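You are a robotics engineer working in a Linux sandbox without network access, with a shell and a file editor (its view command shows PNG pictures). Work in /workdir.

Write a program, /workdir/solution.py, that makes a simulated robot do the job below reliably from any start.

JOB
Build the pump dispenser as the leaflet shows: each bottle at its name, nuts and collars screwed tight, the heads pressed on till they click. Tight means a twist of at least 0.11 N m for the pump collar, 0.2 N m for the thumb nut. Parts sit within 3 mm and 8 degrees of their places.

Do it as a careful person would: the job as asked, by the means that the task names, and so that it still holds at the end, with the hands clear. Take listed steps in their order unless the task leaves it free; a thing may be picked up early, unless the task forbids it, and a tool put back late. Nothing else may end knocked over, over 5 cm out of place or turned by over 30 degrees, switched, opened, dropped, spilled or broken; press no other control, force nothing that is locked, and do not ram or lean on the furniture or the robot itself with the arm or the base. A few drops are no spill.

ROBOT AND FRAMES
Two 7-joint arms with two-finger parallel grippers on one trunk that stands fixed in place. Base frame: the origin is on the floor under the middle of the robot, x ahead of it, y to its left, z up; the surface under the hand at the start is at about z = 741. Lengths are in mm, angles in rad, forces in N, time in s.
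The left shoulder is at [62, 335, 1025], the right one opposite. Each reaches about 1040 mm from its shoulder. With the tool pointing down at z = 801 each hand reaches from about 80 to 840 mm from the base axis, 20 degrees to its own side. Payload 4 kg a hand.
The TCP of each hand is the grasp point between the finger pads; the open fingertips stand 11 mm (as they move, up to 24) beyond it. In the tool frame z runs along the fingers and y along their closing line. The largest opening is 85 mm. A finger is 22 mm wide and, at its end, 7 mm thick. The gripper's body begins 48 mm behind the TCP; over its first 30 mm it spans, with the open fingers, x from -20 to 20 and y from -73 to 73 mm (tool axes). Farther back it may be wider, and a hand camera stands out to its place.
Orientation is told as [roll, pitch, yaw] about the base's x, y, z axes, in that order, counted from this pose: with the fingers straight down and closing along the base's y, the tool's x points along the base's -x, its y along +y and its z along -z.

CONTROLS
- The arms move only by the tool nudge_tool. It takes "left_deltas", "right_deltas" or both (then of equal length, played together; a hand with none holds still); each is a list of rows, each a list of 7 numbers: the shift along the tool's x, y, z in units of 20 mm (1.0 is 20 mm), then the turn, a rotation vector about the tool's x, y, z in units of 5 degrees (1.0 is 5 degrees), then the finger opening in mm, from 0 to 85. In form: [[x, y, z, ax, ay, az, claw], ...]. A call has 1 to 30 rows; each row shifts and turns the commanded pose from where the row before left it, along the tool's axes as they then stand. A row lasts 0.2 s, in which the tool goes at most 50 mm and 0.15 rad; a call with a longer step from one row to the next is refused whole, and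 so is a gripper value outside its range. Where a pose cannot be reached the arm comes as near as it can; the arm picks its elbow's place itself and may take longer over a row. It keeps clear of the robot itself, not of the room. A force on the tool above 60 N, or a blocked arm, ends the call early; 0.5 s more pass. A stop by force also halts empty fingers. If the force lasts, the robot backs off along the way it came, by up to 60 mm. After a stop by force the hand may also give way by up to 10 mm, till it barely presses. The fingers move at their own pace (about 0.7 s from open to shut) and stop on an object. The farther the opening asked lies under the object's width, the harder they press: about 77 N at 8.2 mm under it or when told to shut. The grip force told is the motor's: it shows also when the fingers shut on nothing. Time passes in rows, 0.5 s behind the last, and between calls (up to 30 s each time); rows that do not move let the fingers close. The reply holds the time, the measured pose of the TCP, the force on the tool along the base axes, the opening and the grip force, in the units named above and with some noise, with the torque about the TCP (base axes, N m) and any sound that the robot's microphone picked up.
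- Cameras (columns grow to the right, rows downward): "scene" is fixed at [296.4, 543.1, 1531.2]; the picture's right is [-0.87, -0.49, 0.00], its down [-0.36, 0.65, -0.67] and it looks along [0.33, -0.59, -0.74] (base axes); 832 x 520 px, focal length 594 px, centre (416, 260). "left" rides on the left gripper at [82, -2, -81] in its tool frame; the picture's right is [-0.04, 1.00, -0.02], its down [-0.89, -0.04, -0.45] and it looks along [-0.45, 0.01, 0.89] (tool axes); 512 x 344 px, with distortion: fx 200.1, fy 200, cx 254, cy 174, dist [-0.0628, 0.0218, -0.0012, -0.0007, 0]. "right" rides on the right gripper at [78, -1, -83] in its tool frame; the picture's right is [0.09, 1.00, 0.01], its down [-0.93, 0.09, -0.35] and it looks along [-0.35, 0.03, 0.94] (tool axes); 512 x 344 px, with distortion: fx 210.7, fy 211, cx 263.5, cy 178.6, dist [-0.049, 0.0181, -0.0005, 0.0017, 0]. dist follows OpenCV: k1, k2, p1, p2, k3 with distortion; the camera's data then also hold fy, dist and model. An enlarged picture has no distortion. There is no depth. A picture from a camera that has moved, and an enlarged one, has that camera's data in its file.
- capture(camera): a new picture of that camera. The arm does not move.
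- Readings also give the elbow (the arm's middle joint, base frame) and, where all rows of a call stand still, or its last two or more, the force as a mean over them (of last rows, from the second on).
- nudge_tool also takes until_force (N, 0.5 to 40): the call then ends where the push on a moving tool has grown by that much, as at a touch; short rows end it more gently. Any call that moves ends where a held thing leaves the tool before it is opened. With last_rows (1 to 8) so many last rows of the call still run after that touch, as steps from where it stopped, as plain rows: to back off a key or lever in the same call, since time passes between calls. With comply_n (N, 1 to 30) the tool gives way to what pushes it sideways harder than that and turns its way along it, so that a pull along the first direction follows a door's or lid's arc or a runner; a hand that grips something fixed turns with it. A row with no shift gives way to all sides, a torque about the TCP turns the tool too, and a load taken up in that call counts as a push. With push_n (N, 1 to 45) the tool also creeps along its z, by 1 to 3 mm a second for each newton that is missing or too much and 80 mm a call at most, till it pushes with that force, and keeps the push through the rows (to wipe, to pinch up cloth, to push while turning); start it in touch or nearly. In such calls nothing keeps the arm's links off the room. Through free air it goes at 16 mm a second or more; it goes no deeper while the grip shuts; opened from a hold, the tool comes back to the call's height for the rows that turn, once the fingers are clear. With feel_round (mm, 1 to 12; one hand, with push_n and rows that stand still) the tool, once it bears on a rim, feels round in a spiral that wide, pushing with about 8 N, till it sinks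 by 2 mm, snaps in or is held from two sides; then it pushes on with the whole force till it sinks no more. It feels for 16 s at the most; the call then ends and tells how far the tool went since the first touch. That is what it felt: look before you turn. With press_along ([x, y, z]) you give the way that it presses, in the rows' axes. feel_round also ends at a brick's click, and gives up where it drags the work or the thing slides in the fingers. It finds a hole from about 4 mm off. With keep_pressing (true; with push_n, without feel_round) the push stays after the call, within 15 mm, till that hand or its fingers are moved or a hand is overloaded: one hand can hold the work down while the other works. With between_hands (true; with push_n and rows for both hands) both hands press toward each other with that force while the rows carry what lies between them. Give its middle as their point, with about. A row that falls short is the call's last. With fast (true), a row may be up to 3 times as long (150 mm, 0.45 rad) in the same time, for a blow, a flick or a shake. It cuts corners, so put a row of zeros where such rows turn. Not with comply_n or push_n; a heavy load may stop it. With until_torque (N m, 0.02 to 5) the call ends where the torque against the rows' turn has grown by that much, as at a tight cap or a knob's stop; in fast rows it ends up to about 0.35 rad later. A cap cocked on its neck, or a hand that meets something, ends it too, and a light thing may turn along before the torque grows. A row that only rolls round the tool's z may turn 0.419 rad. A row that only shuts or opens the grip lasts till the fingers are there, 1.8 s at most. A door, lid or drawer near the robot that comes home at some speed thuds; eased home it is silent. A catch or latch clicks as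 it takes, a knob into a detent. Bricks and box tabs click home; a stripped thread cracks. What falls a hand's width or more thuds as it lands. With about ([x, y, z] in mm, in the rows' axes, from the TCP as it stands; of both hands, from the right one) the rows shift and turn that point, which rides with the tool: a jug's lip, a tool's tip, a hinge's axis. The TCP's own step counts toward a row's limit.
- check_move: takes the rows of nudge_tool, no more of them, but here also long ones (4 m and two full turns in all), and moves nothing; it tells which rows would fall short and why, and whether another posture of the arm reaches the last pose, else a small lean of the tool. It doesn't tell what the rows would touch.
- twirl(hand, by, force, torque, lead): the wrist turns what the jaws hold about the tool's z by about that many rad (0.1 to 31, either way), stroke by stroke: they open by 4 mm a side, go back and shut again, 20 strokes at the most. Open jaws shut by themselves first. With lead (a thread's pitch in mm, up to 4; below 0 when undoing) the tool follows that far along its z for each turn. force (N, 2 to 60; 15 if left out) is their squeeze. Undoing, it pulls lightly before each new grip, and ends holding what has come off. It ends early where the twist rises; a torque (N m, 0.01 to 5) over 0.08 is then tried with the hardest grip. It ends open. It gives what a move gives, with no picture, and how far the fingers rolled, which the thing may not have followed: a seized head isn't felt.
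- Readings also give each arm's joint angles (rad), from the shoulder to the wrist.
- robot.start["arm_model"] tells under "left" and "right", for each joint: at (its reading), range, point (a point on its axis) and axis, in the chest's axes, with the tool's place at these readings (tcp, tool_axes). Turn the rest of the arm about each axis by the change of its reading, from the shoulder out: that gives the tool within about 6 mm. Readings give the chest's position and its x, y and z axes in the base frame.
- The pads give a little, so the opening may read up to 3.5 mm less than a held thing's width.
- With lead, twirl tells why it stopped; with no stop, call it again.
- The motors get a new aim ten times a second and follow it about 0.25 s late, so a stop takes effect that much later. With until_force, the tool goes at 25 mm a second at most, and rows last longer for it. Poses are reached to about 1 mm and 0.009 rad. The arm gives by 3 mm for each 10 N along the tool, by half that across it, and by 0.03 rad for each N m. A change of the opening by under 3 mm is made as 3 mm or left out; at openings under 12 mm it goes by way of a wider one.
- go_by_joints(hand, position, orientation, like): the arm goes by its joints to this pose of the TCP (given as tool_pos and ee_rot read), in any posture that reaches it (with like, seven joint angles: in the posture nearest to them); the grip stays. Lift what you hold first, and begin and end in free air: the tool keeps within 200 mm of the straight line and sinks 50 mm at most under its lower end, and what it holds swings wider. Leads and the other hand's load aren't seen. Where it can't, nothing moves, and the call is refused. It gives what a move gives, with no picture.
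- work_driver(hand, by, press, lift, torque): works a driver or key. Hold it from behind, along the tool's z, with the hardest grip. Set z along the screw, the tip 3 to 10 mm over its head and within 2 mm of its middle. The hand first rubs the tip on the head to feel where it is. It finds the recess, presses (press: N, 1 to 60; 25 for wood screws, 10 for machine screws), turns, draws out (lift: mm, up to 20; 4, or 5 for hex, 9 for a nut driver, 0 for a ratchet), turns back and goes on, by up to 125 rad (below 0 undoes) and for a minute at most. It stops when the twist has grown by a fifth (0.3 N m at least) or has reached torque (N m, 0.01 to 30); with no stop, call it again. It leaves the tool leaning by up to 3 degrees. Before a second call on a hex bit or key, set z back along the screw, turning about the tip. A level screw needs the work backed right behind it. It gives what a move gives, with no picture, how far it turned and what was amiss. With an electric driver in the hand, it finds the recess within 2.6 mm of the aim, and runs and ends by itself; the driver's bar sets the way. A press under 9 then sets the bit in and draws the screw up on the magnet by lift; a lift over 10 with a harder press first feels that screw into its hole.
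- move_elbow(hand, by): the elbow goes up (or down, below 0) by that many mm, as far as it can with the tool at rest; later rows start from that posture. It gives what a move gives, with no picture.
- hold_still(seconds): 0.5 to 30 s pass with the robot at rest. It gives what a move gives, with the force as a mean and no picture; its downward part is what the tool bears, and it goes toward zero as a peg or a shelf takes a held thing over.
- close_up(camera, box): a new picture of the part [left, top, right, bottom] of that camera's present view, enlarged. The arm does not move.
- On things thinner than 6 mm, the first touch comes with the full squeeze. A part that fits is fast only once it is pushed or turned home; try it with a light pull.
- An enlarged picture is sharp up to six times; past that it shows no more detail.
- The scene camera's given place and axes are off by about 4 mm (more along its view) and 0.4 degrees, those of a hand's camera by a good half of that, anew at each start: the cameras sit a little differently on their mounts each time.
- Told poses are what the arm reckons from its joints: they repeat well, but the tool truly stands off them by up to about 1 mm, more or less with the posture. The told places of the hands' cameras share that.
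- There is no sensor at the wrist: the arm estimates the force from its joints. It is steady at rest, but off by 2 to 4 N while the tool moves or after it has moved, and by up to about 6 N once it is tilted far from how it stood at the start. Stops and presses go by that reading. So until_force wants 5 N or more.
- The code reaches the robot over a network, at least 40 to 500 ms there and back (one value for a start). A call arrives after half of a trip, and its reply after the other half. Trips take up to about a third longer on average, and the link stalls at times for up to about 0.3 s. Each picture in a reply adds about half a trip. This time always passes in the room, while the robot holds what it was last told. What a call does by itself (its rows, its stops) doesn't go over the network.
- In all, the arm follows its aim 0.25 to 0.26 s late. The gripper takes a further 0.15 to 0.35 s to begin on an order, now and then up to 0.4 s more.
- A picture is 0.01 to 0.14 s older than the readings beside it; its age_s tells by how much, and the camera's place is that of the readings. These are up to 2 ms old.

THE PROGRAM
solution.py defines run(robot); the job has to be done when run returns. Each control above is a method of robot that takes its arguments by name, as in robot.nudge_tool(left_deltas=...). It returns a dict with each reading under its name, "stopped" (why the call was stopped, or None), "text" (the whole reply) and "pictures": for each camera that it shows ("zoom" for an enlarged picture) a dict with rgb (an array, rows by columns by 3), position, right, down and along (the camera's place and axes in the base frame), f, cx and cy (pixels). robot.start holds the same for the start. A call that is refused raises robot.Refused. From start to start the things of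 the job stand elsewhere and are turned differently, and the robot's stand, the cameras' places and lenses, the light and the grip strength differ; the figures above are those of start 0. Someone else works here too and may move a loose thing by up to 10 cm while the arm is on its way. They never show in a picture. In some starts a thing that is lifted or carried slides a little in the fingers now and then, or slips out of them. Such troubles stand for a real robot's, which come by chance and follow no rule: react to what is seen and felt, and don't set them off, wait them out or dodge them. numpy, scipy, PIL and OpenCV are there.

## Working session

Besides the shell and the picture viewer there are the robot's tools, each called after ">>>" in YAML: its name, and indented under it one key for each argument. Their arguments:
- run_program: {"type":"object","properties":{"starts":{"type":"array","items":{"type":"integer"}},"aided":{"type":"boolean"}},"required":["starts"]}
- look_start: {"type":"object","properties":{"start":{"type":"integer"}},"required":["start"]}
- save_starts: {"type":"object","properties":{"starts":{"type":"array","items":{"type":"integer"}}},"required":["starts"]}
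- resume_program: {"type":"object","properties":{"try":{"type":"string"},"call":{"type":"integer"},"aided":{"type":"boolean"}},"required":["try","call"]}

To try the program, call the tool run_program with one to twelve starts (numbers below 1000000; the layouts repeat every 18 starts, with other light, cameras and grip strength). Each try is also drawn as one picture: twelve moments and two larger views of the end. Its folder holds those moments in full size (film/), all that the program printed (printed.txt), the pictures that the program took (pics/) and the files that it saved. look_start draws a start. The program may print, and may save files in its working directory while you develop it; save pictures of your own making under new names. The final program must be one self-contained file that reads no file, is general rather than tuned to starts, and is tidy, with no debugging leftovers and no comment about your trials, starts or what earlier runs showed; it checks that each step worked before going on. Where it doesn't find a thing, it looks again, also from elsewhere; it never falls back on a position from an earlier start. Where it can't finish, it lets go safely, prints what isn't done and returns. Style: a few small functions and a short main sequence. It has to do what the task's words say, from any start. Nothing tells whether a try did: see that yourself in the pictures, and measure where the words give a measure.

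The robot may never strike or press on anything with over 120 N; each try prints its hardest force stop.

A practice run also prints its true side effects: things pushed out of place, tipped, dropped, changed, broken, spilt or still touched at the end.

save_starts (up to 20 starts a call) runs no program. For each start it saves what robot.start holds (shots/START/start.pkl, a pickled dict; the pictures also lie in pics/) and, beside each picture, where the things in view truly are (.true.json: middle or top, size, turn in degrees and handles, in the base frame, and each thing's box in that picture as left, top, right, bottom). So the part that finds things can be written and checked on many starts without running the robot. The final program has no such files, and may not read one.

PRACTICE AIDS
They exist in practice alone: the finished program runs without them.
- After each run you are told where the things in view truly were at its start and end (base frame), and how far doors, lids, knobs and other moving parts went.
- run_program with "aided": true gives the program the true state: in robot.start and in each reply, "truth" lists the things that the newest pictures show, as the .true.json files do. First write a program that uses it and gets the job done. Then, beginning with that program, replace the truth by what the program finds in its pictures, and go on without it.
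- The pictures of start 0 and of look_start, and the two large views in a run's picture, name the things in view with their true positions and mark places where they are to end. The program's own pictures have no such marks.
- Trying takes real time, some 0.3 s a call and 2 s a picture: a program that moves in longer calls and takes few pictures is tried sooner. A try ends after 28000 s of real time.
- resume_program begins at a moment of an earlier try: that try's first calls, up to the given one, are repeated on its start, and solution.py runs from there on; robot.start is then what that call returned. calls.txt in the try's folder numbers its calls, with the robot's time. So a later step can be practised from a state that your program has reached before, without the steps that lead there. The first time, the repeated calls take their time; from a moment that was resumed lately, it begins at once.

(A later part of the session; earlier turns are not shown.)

```bash
cd /workdir && wc -l src/*.py
```

```text
   71 src/a_geometry.py
  241 src/b_shapes.py
  107 src/c_views.py
   80 src/d_fit.py
  153 src/e_find.py
  153 src/f_arm.py
  222 src/g_plan.py
  166 src/h_look.py
  233 src/i_steps.py
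 1426 total
```

```bash
cd /workdir && cat src/a_geometry.py src/b_shapes.py src/c_views.py
```

```text
"""Builds the pump dispenser: bottles, locking bar, thumb nuts, pumps, collars and heads.

Poses are 4 x 4 matrices in the base frame, lengths are in mm and angles in rad.
"""
import copy
import itertools
from collections import namedtuple
from functools import lru_cache

import cv2
import numpy as np
from scipy.optimize import least_squares
from scipy.spatial.transform import Rotation


class Trouble(Exception):
    """A step did not work out; it may be tried again."""


# ---------------------------------------------------------------- poses

def frame(at=(0, 0, 0), turn=(0, 0, 0)):
    pose = np.eye(4)
    pose[:3, :3], pose[:3, 3] = Rotation.from_rotvec(turn).as_matrix(), at
    return pose


def upright(at, yaw=0.0):
    return frame(at, (0, 0, yaw))


def hand_pose(at, yaw, tilt=0.0):
    """Fingers down, the camera on the side `yaw`, the fingertips swung that way by `tilt`."""
    return upright(at, yaw) @ frame(turn=(0, -tilt, 0)) @ frame(turn=(np.pi, 0, 0))


def shifted(pose, by):
    return frame(by) @ pose


def raised(pose, by):
    return shifted(pose, (0, 0, by))


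def apply(pose, points):
    return np.asarray(points, float) @ pose[:3, :3].T + pose[:3, 3]


def turn_of(pose):
    return Rotation.from_matrix(pose[:3, :3]).as_rotvec()


def heading(vector):
    return np.arctan2(vector[1], vector[0])


def wrapped(angle):
    return (angle + np.pi) % (2 * np.pi) - np.pi


def length(vectors):
    return np.linalg.norm(vectors, axis=-1)


def unit(vectors):
    return vectors / (length(vectors)[..., None] + 1e-12)


inverse = np.linalg.inv


# ---------------------------------------------------------------- shapes

Prism = namedtuple("Prism", "x y half_x half_y corner low high")
# solids take up room; rims are level outlines, the plainest first; sides show upright contours
Shape = namedtuple("Shape", "solids rims sides")


def disc(radius, low, high=None, x=0, y=0):
    return Prism(x, y, radius, radius, radius, low, low if high is None else high)


def block(half_x, half_y, low, high=None, x=0, y=0, corner=0):
    return Prism(x, y, half_x, half_y, corner, low, low if high is None else high)


POCKETS, POSTS, RACK_HOLES = (-60, 0, 60), (-116, 116), (-48, 0, 48)
TAGS = [block(18.1, 5, 14, x=x, y=-34.2) for x in POCKETS]
COLUMNS = [disc(radius, low, high, x=x) for x in POSTS for radius, low, high in ((6.5, 14, 108.5), (3, 108.5, 128.3))]
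BAR_FACE = [block(132, 19, 8)] + [disc(13, 8, x=x) for x in POCKETS] + [disc(3.7, 8, x=x) for x in POSTS]
SHAPES = {
    "stand": Shape([block(135, 42.5, 0, 13), block(88.6, 24.6, 13, 28)] + COLUMNS,
                   TAGS + [block(135, 42.5, 13, corner=1)]
                   + [block(*size, x=x) for x in POCKETS for size in ((28.6, 24.6, 30), (23.6, 19.6, 28))]
                   + [disc(radius, z, x=x) for x in POSTS for radius, z in ((6.5, 108.5), (2, 129.3))], COLUMNS),
    "bottle": Shape([block(23, 19, 0, 93, corner=2.5), disc(11.7, 93, 119.2)],
                    [disc(8.7, 119.2), disc(11.7, 119.5)] + [block(22.7, 18.7, z, corner=2.5) for z in (93, 1)],
                    [block(23, 19, 2, 91, corner=2.5), disc(11.8, 95, 119)]),
    "bar": Shape([block(132, 19, 0, 8)], BAR_FACE + [block(132, 19, 0)], []),
    "nut": Shape([disc(13.5, 4, 13.7), disc(8, 0, 4)],
                 [disc(13.1, 14), disc(3.75, 14), disc(13.4, 4), disc(8, 0), disc(3.75, 0)],
                 [disc(13.5, 4, 13.5), disc(8, 0, 4)]),
    "pump": Shape([disc(2.5, 0, 70), disc(7.5, 70, 97), disc(11.5, 97, 98.4), disc(6, 98, 118), disc(3.5, 118, 124.2)],
                  [disc(11.5, 98.4), disc(6, 118), disc(3.3, 124.4), disc(7, 69.5), disc(2.3, 0)],
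                  [disc(6, 99, 117.5), disc(3.5, 118.5, 124), disc(7.5, 71, 97), disc(2.5, 0, 69)]),
    "collar": Shape([disc(16.5, 0, 20.6)], [disc(16.45, 20.6), disc(7.25, 21), disc(16.5, 0), disc(13, 0)],
                    [disc(16.5, 0, 20)]),
    "head": Shape([disc(11.4, 0, 14), disc(9.5, 14, 16), block(0.2, 13, 6, 12.5, y=-23)],
                  [disc(9.5, 16), disc(11.4, 14), block(2.4, 11.5, 11, y=-23), disc(11.4, 0), disc(4, 0)],
                  [disc(11.4, 0, 14)]),
    "rack": Shape([block(80, 19.5, 0, 109), block(80, 32, 0, 6)], [], []),
    "leaflet": Shape([block(200, 150, -200, 0, y=150)], [], []),
    "twirl": Shape([disc(35, 0, 45), disc(76, 45, 100), disc(112, 95, 500)], [], []),
}
SHAPES["pump top"] = Shape(SHAPES["pump"].solids, SHAPES["pump"].rims[:3], SHAPES["pump"].sides[:2])


@lru_cache(maxsize=None)
def outline(prism, spacing):
    """Points along a prism's lower outline, and the outward normals there."""
    points, normals = [], []
    core = np.array([prism.half_x, prism.half_y, 0]) - [prism.corner, prism.corner, 0]
    for quarter in range(4):
        out, along = np.round(upright((0, 0, 0), quarter * np.pi / 2)[:3, :2].T)
        count = int(np.ceil(abs(core @ along) / spacing))
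        for t in (np.arange(count) * 2 + 1) / max(count, 1) - 1:
            points.append(core * (out + t * along))
            normals.append(out)
        count = int(np.ceil(np.sqrt(prism.corner) * 5 / spacing))
        for angle in (np.arange(count) + 0.5) / max(count, 1) * np.pi / 2:
            points.append(core * (out + along))
            normals.append(out * np.cos(angle) + along * np.sin(angle))
    normals = np.array(normals)
    return points + normals * prism.corner + [prism.x, prism.y, prism.low], normals


@lru_cache(maxsize=None)
def skin(kind):
    """Points all round a shape."""
    return np.vstack([outline(solid, 3.0)[0] + (0, 0, z) for solid in SHAPES[kind].solids
                      for z in np.linspace(0, solid.high - solid.low, int(solid.high - solid.low) // 12 + 2)])


def distance_to(prisms, points):
    """Signed distance from points to the nearest of some prisms."""
    nearest = np.full(points.shape[:-1], np.inf)
    for p in prisms:
        x = abs(points[..., 0] - p.x) - p.half_x + p.corner
        y = abs(points[..., 1] - p.y) - p.half_y + p.corner
        z = abs(points[..., 2] - (p.low + p.high) / 2) - (p.high - p.low) / 2
        across = np.where((x > 0) & (y > 0), np.hypot(x, y), np.maximum(x, y)) - p.corner
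        nearest = np.minimum(nearest, np.where((across > 0) & (z > 0), np.hypot(across, z), np.maximum(across, z)))
    return nearest


class Thing(namedtuple("Thing", "kind pose scale")):
    """A shape at a pose. All parts of one kit share their scale."""

    @property
    def at(self):
        return self.pose[:3, 3]

    @property
    def yaw(self):
        return heading(self.pose[:, 0])

    @property
    def middle(self):
        return self.point((0, 0, skin(self.kind)[:, 2].max() / 2))

    @property
    def face(self):
        return self.point((0, 0, SHAPES[self.kind].rims[0].low)) if self.stands else self.middle

    @property
    def span(self):
        return np.ptp(self.point(skin(self.kind))[:, :2], axis=0).max()

    @property
    def lean(self):
        return np.arccos(np.clip(self.pose[2, 2], -1, 1))

    @property
    def stands(self):
        return self.lean < 0.5

    def posed(self, pose):
        return self._replace(pose=pose)

    def turned(self, yaw):
        return self.posed(upright(self.middle, yaw) @ shifted(self.pose, -self.middle))

    def point(self, local):
        return apply(self.pose, np.multiply(local, self.scale))

    def distance(self, points):
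        local = (points - self.at) @ self.pose[:3, :3] / self.scale
        return distance_to(SHAPES[self.kind].solids, local) * self.scale

    def gap(self, points, limit=30.0):
        """For each row of points the distance of the nearest, or `limit` if that is less."""
        local = (points - self.at) @ self.pose[:3, :3] / self.scale
        near = ((local > skin(self.kind).min(0) - limit) & (local < skin(self.kind).max(0) + limit)).all(-1)
        gaps = np.full(near.shape, float(limit))
        gaps[near] = distance_to(SHAPES[self.kind].solids, local[near]) * self.scale
        return gaps.min(-1, initial=limit)

    def edges(self, eye, others=(), spacing=2.0):
        """Points on the edges that can be seen from `eye` and the edges' directions, in the shape's frame."""
        shape, eye_here = SHAPES[self.kind], apply(inverse(self.pose), eye) / self.scale
        points, ways = [], []
        for rim in shape.rims:
            along, normals = outline(rim, spacing)
            points.append(along)
            ways.append(np.cross((0, 0, 1), normals))
        for side in shape.sides:
            along, normals = outline(side._replace(corner=max(side.corner, 0.1)), 0.5)
            facing = ((eye_here - along) * normals).sum(1) > 0
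            rise = np.outer(np.arange(spacing / 2, side.high - side.low, spacing * 1.5), (0, 0, 1))
            for foot in along[facing != np.roll(facing, 1)]:
                points.append(foot + rise)
                ways.append(unit(rise))
        points, ways = np.vstack(points), np.vstack(ways)
        spots = self.point(points)
        sight = spots[:, None] + unit(eye - spots)[:, None] * (np.arange(1, 24)[:, None] ** 1.6 * 0.8)
        seen = self.distance(sight).min(1) > -0.3
        for other in others:
            seen &= other.distance(sight[:, 1:]).min(1) > 0.5
        return points[seen], ways[seen]


def fingertip(opening):
    """How far the fingertips stand beyond the TCP."""
    return np.sqrt(57.15 ** 2 - (opening / 2 - 6) ** 2) - 33


def hand_boxes(opening):
    """The hand as boxes in the tool frame, by two opposite corners. Its camera sees the first five."""
    tip, gap = fingertip(opening), opening / 2
    finger = [((-11, gap, tip - 42), (11, gap + 8, tip)), ((-15, gap - 2, tip - 72), (15, gap + 30, tip - 40))]
    body = [((-20, -73, -100), (20, 73, -48)), ((-42, -44, -340), (42, 44, -92)), ((-58, -21, -120), (-30, 21, -78)),
            ((64, -24, -118), (108, 24, -74)), ((40, -46, -170), (76, 46, -135))]
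    return np.array(finger + [np.multiply(box, (1, -1, 1)) for box in finger] + body)


SHAPES["hand"] = Shape([block(*abs(b - a)[:2] / 2, a[2], b[2], *(a + b)[:2] / 2) for a, b in hand_boxes(0)], [], [])


@lru_cache(maxsize=None)
def hand_points(opening):
    """Points all round the hand in the tool frame, with a margin that grows away from the fingertips."""
    points = []
    for box in hand_boxes(opening):
        spacing, margin = (np.interp(box[1, 2], (-90, -20, 0), values) for values in ((18, 11, 5), (6, 1, 0)))
        low, high = box.min(0) - margin, box.max(0) + margin
        grid = np.array(list(itertools.product(*(np.linspace(a, b, int((b - a) / spacing) + 2)
                                                 for a, b in zip(low, high)))))
        points.append(grid[((grid == low) | (grid == high)).any(1)])
    return np.vstack(points)


# ---------------------------------------------------------------- the kit

# places, seat: where the part ends on the stand; stroke: how far above that it rests before it is screwed or
# pressed; entry: how far above that it is free; width: where the fingers hold it; floor, ceiling: how far they may
# reach from its top and from its bottom; turns: the yaws, in degrees, that it may end with; base: the part that it
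# goes onto; rests: lean and spin, in degrees, of the ways in which it can lie on the table
Part = namedtuple("Part", "places seat stroke entry width floor ceiling turns base rests")
ANY = tuple(range(0, 360, 15))
PARTS = {
    "bottle": Part(POCKETS, 14, 0, 16, 23.6, 98, 132, (0, 180), None, ((0, 0), (90, 0), (90, 90))),
    "bar": Part((0,), 108.5, 0, 25.5, 38, 0.5, 7.5, (0, 180), None, ((0, 0),)),
    "nut": Part(POSTS, 116.5, 6.3, 6.5, 27, 2, 12.5, ANY, None, ((0, 0), (90, 0), (180, 0))),
    "pump": Part(POCKETS, 37, 0, 97, 12, 101.5, 132, ANY, "bottle", ((84.7, 0),)),
    "collar": Part(POCKETS, 117.5, 10.2, 34.3, 33, 6, 18, ANY, "pump", ((0, 0), (90, 0), (180, 0))),
    "head": Part(POCKETS, 152.6, 6.6, 3, 22.8, 2, 14.5, (0,), "collar", ((0, 0), (90, 15), (90, 165), (180, 0))),
}
STEPS = [(f"{kind} {number}", kind, place) for kind, part in PARTS.items() for number, place in enumerate(part.places, 1)]
PITCHES = {"nut": 1.0, "collar": 3.0}
TIGHT = 0.35  # N m; more than both threads need, since single readings scatter by 0.1 N m


def width_of(thing):
    return round(PARTS[thing.kind].width * thing.scale)


def grip_on(thing, side, tilt, shallow=0.0):
    """The tool's pose in the frame of a part that it holds."""
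    part, corner = PARTS[thing.kind], 11 * abs(np.sin(tilt))
    height = part.floor * thing.scale + corner if np.cos(tilt) > -0.1 else part.ceiling * thing.scale - corner
    tip = apply(upright((0, 0, 0), side), (6 * np.sin(tilt), 0, height))
    return hand_pose(tip, side, tilt) @ frame((0, 0, -fingertip(width_of(thing)) - shallow))


@lru_cache(maxsize=None)
def all_grips(kind, scale):
    """The grips on a part in which nothing else of it is in the fingers' way, and how shallow they are."""
    thing = Thing(kind, np.eye(4), scale)
    ways = np.array(list(itertools.product(np.radians(ANY), np.radians(np.arange(-180, 180, 7.5)), (0, 2, 4))))
    grips = np.array([grip_on(thing, *way) for way in ways])
    x, y, z = ((thing.point(skin(kind)) - grips[:, None, :3, 3]) @ grips[:, :3, :3]).T
    free = ~((abs(x) < 12.5) & (abs(y) > width_of(thing) / 2 + 0.5) & (z < fingertip(width_of(thing)))).any(0)
    return grips[free], ways[free, 2]


def at_rest(thing, rest, spot, yaw=0.0):
    """The thing as it lies with a lean and a spin, its middle over a spot and its top towards `yaw`."""
    lean, spin = np.radians(rest)
    thing = thing.posed(upright((0, 0, 0), yaw) @ frame(turn=(0, lean, 0)) @ upright((0, 0, 0), spin))
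    return thing.posed(shifted(thing.pose, spot - np.r_[thing.middle[:2], thing.point(skin(thing.kind))[:, 2].min()]))


# ---------------------------------------------------------------- pictures

class View:
    """A picture without distortion, with the camera's pose and what the hand hides in it."""

    def __init__(self, picture, mount_error):
        self.told = np.eye(4)
        self.told[:3] = np.transpose([picture[k] for k in ("right", "down", "along", "position")])
        self.pose = self.told @ mount_error
        self.f, self.middle = picture["f"], np.array([picture["cx"], picture["cy"]]) - 0.5
        self.rgb = np.asarray(picture["rgb"], np.uint8)
        self.open = np.ones(self.rgb.shape[:2], np.uint8)
        if "dist" in picture:
            self.straighten(picture["fy"], np.asarray(picture["dist"], float))
        self.tone = cv2.GaussianBlur(np.sqrt(self.rgb.astype(np.float32) + 4), (0, 0), 0.7)

    def straighten(self, fy, dist):
        cx, cy = self.middle
        lens, plain = ([[self.f, 0, cx], [0, f, cy], [0, 0, 1]] for f in (fy, self.f))
        maps = cv2.initUndistortRectifyMap(np.array(lens), dist, None, np.array(plain),
                                           self.open.shape[::-1], cv2.CV_32FC1)
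        self.rgb = cv2.remap(self.rgb, *maps, cv2.INTER_CUBIC, borderMode=cv2.BORDER_REPLICATE)
        self.open = cv2.remap(self.open, *maps, cv2.INTER_NEAREST)

    @property
    def eye(self):
        return self.pose[:3, 3]

    def project(self, points):
        local = (points - self.eye) @ self.pose[:3, :3]
        return self.middle + self.f * local[..., :2] / np.maximum(local[..., 2:], 1e-3)

    def hide(self, points):
        hull = cv2.convexHull(np.clip(self.project(points), -9e3, 9e3).astype(np.int32))
        cv2.fillConvexPoly(self.open, hull, 0)
        cv2.polylines(self.open, [hull], True, 0, 5)

    def without(self, things):
        """A copy of the view in which some things are hidden."""
        view = copy.copy(self)
        view.open = self.open.copy()
        for thing in things:
            for solid in SHAPES[thing.kind].solids:
                foot = outline(solid, 3.0)[0]
                view.hide(thing.point(np.vstack([foot, foot + (0, 0, solid.high - solid.low)])))
        return view

    def shows(self, pixels):
        return sample(self.open, pixels, cv2.INTER_NEAREST, cv2.BORDER_CONSTANT) > 0


def sample(image, pixels, how=cv2.INTER_LINEAR, border=cv2.BORDER_REPLICATE):
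    grid = np.clip(pixels, -9e3, 9e3).astype(np.float32).reshape(len(pixels), -1, 2)
    return cv2.remap(image, grid, None, how, borderMode=border).reshape(pixels.shape[:-1] + image.shape[2:])


def features(view):
    """Rays, in the camera's frame, to the marked spots of a picture, and what these look like."""
    sift = cv2.SIFT_create(1500, contrastThreshold=0.008, enable_precise_upscale=True)
    spots, looks = sift.detectAndCompute(cv2.cvtColor(view.rgb, cv2.COLOR_RGB2GRAY),
                                         cv2.erode(view.open, np.ones((9, 9))))
    flat = (np.array([spot.pt for spot in spots]) - view.middle) / view.f
    return unit(np.c_[flat, np.ones(len(flat))]), looks


def shared_spots(views):
    """For each spot seen twice: the numbers of the two views, and the two rays."""
    found = [features(view) for view in views]
    numbers, rays = [], []
    for i, j in itertools.combinations(range(len(views)), 2):
        if length(views[i].eye - views[j].eye) > 30:
            for best, second in cv2.BFMatcher().knnMatch(found[i][1], found[j][1], k=2):
                if best.distance < 0.8 * second.distance:
                    numbers.append((i, j))
                    rays.append((found[i][0][best.queryIdx], found[j][0][best.trainIdx]))
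    return np.array(numbers), np.array(rays)


def crossings(cameras, numbers, rays):
    """Where each pair of rays meets, and by what angle the two miss each other."""
    a, b = np.einsum("nkij,nkj->kni", cameras[numbers][..., :3, :3], rays)
    eyes = cameras[numbers][..., :3, 3]
    base, across = eyes[:, 1] - eyes[:, 0], np.cross(a, b)
    miss = (across * base).sum(1) / np.hypot(length(np.cross(a, base)), length(np.cross(b, base)))
    far = (np.cross(base, b) * across).sum(1) / (across ** 2).sum(1)
    return eyes[:, 0] + far[:, None] * a, miss


def calibrate(views):
    """The error of a hand camera's told pose, and the points in the room that its views share."""
    told = np.array([view.told for view in views])
    numbers, rays = shared_spots(views)
    points, miss = crossings(told, numbers, rays)
    good = (abs(miss) < 0.03) & (abs(points[:, 2] - 830) < 170)
    numbers, rays = numbers[good], rays[good]

    def misfit(x):
        miss = crossings(told @ frame(x[:3], x[3:] / 500), numbers, rays)[1]
        return np.r_[miss / 0.0012, x / 10]

    x = least_squares(misfit, np.zeros(6), loss="soft_l1").x
    x = least_squares(misfit, x, loss="cauchy").x
    error = frame(x[:3], x[3:] / 500)
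    points, miss = crossings(told @ error, numbers, rays)
    return error, points[abs(miss) < 0.002]
```

```bash
cd /workdir && cat src/d_fit.py src/e_find.py
```

```text
# ---------------------------------------------------------------- fitting shapes to edges

def edge_normals(view, thing, points, ways):
    """Pixels of edge points, the edges' normals in the picture, and the size of a pixel there."""
    spots = thing.point(points)
    pixels = view.project(spots)
    along = unit(view.project(thing.point(points + 0.1 * ways)) - pixels)
    return pixels, along[:, ::-1] * (1, -1), abs((spots - view.eye) @ view.pose[:3, 2]) / view.f


def match_edges(view, thing, points, ways, reach):
    """The edge points that have an edge of the picture within `reach` mm: points, pixels, normals, tolerances."""
    pixels, normals, grain = edge_normals(view, thing, points, ways)
    span = min(max(reach / np.median(grain), 1.5), 40)
    steps = np.arange(-span - 1, span + 1.1, 0.5)
    line = pixels[:, None] + steps[:, None] * normals[:, None]
    slopes = [sample(view.tone, line + 0.75 * way[:, None]) - sample(view.tone, line - 0.75 * way[:, None])
              for way in (normals, normals[:, ::-1] * (1, -1))]
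    across, along = length(slopes[0]), length(slopes[1])
    before, here, after = across[:, :-2], across[:, 1:-1], across[:, 2:]
    peak = (here > before) & (here >= after) & (here > 0.25) & (here > 2 * along[:, 1:-1])
    merit = (peak & view.shows(line[:, 1:-1])) * here / (here + 1) * np.exp(-1.5 * (steps[1:-1] / span) ** 2)
    rows = np.flatnonzero(merit.max(1) > 0)
    best = merit[rows].argmax(1)
    a, b, c = before[rows, best], here[rows, best], after[rows, best]
    found = pixels[rows] + normals[rows] * (steps[best + 1] + 0.25 * (a - c) / (a - 2 * b + c))[:, None]
    return points[rows], found, normals[rows], np.hypot(0.3, reach / 6 / grain[rows])


def edge_misfit(view, thing, matches):
    points, found, normals, tolerance = matches
    return ((view.project(thing.point(points)) - found) * normals).sum(1) / tolerance


def improve(misfit, x, trust):
    """A few robust Gauss-Newton steps on unknowns that are expected to be about 1 in size."""
    miss = misfit(x)
    slope = np.transpose([(misfit(x + step) - miss) / 0.01 for step in np.eye(len(x)) * 0.01])
    change = np.zeros(len(x))
    for _ in range(4):
        weighted = slope.T * trust / (1 + (miss + slope @ change) ** 2 / 2)
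        change = -np.linalg.solve(weighted @ slope + np.eye(len(x)), weighted @ miss + x)
    return x + change


def shown_edges(view, thing, others):
    points, ways = thing.edges(view.eye, others)
    shown = view.shows(view.project(thing.point(points))) if len(points) else []
    return points[shown], ways[shown]


def fit(thing, views, freedom, reach=3.0, others=(), axes=None):
    """Moves a thing onto the edges in the views. Gives it and the share of its edges that were found.

    `freedom` tells how far it may be off: in mm along and in degrees about the `axes`, and in percent of its size.
    """
    axes = upright(thing.middle) if axes is None else axes
    freedom = np.diag(freedom)[:, np.flatnonzero(freedom)]

    def varied(x):
        shift, turn, growth = np.split(freedom @ x, (3, 6))
        pose = axes @ frame(shift, np.radians(turn)) @ inverse(axes) @ thing.pose
        return Thing(thing.kind, pose, thing.scale * (1 + growth[0] / 100))

    def misfit(x):
        moved = varied(x)
        return np.concatenate([edge_misfit(view, moved, match) for view, match in matches])

    x = np.zeros(freedom.shape[1])
    for reaches in np.geomspace(reach, 0.7, 6).reshape(2, 3):
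        edges = [(view, *shown_edges(view, varied(x), others)) for view in views]
        edges = [edge for edge in edges if len(edge[1]) > 12]
        for reach in reaches:
            matches = [(view, match_edges(view, varied(x), points, ways, reach)) for view, points, ways in edges]
            if sum(len(match[0]) for _, match in matches) < 10:
                return thing, 0.0
            x = improve(misfit, x, 0.2)
    return varied(x), (abs(misfit(x)) < 2.5).sum() / sum(len(edge[1]) for edge in edges)


# ---------------------------------------------------------------- finding things

GRAIN = 2.0
AREA = np.mgrid[300:1000:GRAIN, -640:640:GRAIN, 0:1][:, :, :, 0].transpose(1, 2, 0)
LOOSE = (4, 4, 4, 4, 4, 6, 0)
ROUND = ("nut", "pump", "collar")


def seen_from_above(view, z):
    """The picture laid on the level z, and how good a view it gives of each spot."""
    spots = AREA + (0, 0, z)
    pixels = view.project(spots)
    shown = cv2.erode(view.shows(pixels).astype(np.uint8), np.ones((5, 5)))
    return sample(view.tone, pixels), (shown * np.maximum(unit(view.eye - spots)[..., 2], 0) ** 4).astype(np.float32)


def table_height(views):
    """The level on which the grain of the table agrees best between the views."""
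    def agreement(z):
        grains = []
        for view in views:
            tone, weight = seen_from_above(view, z)
            grain = tone[..., 1] - cv2.blur(tone[..., 1], (9, 9))
            grains.append(grain * weight * (cv2.blur(abs(grain), (11, 11)) < 0.15))
        return (np.sum(grains, 0) ** 2).sum() / np.square(grains).sum()

    rough = max(np.arange(717, 766, 6), key=agreement)
    return float(max(rough + np.arange(-3, 4, 1.5), key=agreement))


def edge_field(tone):
    """The direction of edges as a doubled angle, of length 1 where they are clear."""
    x, y = (cv2.Sobel(tone, cv2.CV_32F, *order, scale=1 / 8) for order in ((1, 0), (0, 1)))
    xx, yy, xy = (x * x).sum(2), (y * y).sum(2), (x * y).sum(2)
    return np.dstack([xx - yy, 2 * xy]) / (xx + yy + 0.15)[..., None]


def doubled(normals):
    return np.stack([normals[:, 0] ** 2 - normals[:, 1] ** 2, 2 * normals[:, 0] * normals[:, 1]], 1)


def sightings(samples, views):
    """Yields the samples, which lie at one spot, shifted to where the views suggest; the likeliest first."""
    first = samples[0]
    points, ways = first.edges(first.middle + (0, 0, 1000))
    heights = first.point(points)[:, 2]
    level = heights[0] if first.lean < 0.1 else np.sort(heights)[len(heights) // 2]
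    points, ways = points[abs(heights - level) < 6], ways[abs(heights - level) < 6]
    layers = [seen_from_above(view, level) for view in views]
    field = sum(edge_field(tone) * weight[..., None] for tone, weight in layers)
    field /= sum(weight for _, weight in layers)[..., None] + 0.05
    best, which = np.full(field.shape[:2], -1.0), np.zeros(field.shape[:2], int)
    for number, thing in enumerate(samples):
        cells = np.round((thing.point(points) - thing.middle)[:, :2] / GRAIN).astype(int)
        normals = unit((ways @ thing.pose[:2, :3].T) * (1, -1))
        half = abs(cells).max(0)
        stencil = np.zeros((*(2 * half + 1), 2), np.float32)
        np.add.at(stencil, tuple((cells + half).T), doubled(normals) / len(cells))
        score = sum(cv2.filter2D(field[..., i], -1, stencil[..., i], borderType=cv2.BORDER_CONSTANT) for i in (0, 1))
        which[score > best] = number
        best = np.maximum(best, score)
    while best.max() > 0.05:
        cell = np.unravel_index(best.argmax(), best.shape)
        thing = samples[which[cell]]
        yield thing.posed(shifted(thing.pose, AREA[cell] - thing.middle * (1, 1, 0)))
        cv2.circle(best, (int(cell[1]), int(cell[0])), int(16 / GRAIN), -1, -1)


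def facing(views, thing, others=(), count=5):
    """The views that show a thing best."""
    spot = thing.face[None]
    views = [view for view in views if view.shows(view.project(spot))[0]
             and all(other.gap(np.linspace(spot[0], view.eye, 40)[1:]) > 0 for other in others)]
    return sorted(views, key=lambda view: length((view.eye - spot[0]) * (2, 2, 1)) / view.f)[:count]


def best_guess(guesses, shifts, views, others=()):
    """Of the guesses, each with all the shifts, the one that lies best on the views' edges."""
    scores = np.zeros((len(guesses), len(shifts)))
    counts = np.full((len(guesses), 1), 10.0)
    for view in views:
        blur = max(0.3, 0.5 * float(view.f / length(view.eye - guesses[0].at)))
        field = edge_field(cv2.GaussianBlur(view.tone, (0, 0), blur) * max(1, blur))
        for number, guess in enumerate(guesses):
            points, ways = shown_edges(view, guess, others)
            if len(points):
                normals = edge_normals(view, guess, points, ways)[1]
                found = sample(field, view.project(guess.point(points) + shifts[:, None]))
                scores[number] += (found * doubled(normals)).sum((1, 2))
                counts[number] += len(points)
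    number, shift = np.unravel_index((scores / counts).argmax(), scores.shape)
    return guesses[number].posed(shifted(guesses[number].pose, shifts[shift]))


def recognise(guess, views, spread, swing, others=(), level=False):
    """The thing within `spread` mm and `swing` degrees of the guess, and the share of its edges that were found."""
    turns = guess.kind not in ROUND or abs(guess.pose[2, 2]) < 0.9
    may_slope = guess.span > 80 and not level
    step = 200 / guess.span
    yaws = np.radians(step * np.arange(-int(swing / step), swing / step)) if turns else [0]
    shifts = np.mgrid[-spread:spread + 1:2, -spread:spread + 1:2, 0:1].reshape(3, -1).T
    thing = best_guess([guess.turned(yaw) for yaw in yaws], shifts, views, others)
    return fit(thing, views, LOOSE if may_slope else (4, 4, 0, 0, 0, 6 * turns, 0), 2.5, others)


def overlap(one, other):
    """Whether the middle of one thing lies in, over or under the other."""
    plumb = np.outer(np.arange(-100, 100, 3), (0, 0, 1))
    return min(other.gap(one.middle + plumb), one.gap(other.middle + plumb)) < 2


def find(sample, views, count, taken, level=False):
    """The `count` likeliest things that lie as the sample does, away from those `taken`: pairs of thing and share."""
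    full = {"head": 360, "bar": 180, "stand": 360}.get(sample.kind, 1) if abs(sample.pose[2, 2]) > 0.9 else 360
    step = 400 / sample.span
    guesses = (guess for guess in sightings([sample.turned(yaw) for yaw in np.radians(np.arange(0, full, step))], views)
               if not any(overlap(guess, thing) for thing in taken) and len(facing(views, guess, taken)) > 1)
    swing = {"head": 180, "bottle": 90}.get(sample.kind, 4) if abs(sample.pose[2, 2]) > 0.9 else step
    return [recognise(guess, facing(views, guess, taken), 2, swing, taken, level)
            for guess in itertools.islice(guesses, count)]


def best_of(pairs):
    return max(pairs, key=lambda pair: pair[1], default=(None, 0.0))


def find_stand(views):
    """The stand, whose foot and size also give the table's height and the kit's scale."""
    level = table_height(views)
    guess = next(sightings([Thing("stand", upright((0, 0, level), yaw), scale) for scale in np.arange(0.9, 1.11, 0.025)
                            for yaw in np.radians(np.arange(-160, -19, 2))], views))
    return fit(guess, facing(views, guess, count=10), (4, 4, 3, 0, 0, 3, 3), 4)


def find_leaflet(points):
    """The leaflet is the plane that holds most of the marked points above the table."""
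    corners = points[np.random.default_rng(0).permuted(np.tile(np.arange(len(points)), (300, 1)), axis=1)[:, :3]]
    normals = unit(np.cross(corners[:, 1] - corners[:, 0], corners[:, 2] - corners[:, 0]) + 1e-6)
    on_plane = abs(((points - corners[:, :1]) * normals[:, None]).sum(2)) < 3
    points = points[on_plane[on_plane.sum(1).argmax()]]
    normal = np.linalg.svd(points - points.mean(0), full_matrices=False)[2][2]
    normal *= np.sign(normal[2])
    pose = upright(points.mean(0), heading(normal) + np.pi / 2) @ frame(turn=(np.arccos(normal[2]), 0, 0))
    low, high = np.percentile(apply(inverse(pose), points), (0.5, 99.5), axis=0)
    return Thing("leaflet", pose @ frame(((low[0] + high[0]) / 2, low[1] - 20, 0)), (high[0] - low[0] + 70) / 400)


def colour(views, spots):
    """The usual tone of some spots in the views."""
    tones = [sample(view.tone, pixels)[view.shows(pixels)] for view in views for pixels in [view.project(spots)]]
    return np.median(np.vstack(tones), 0)
```

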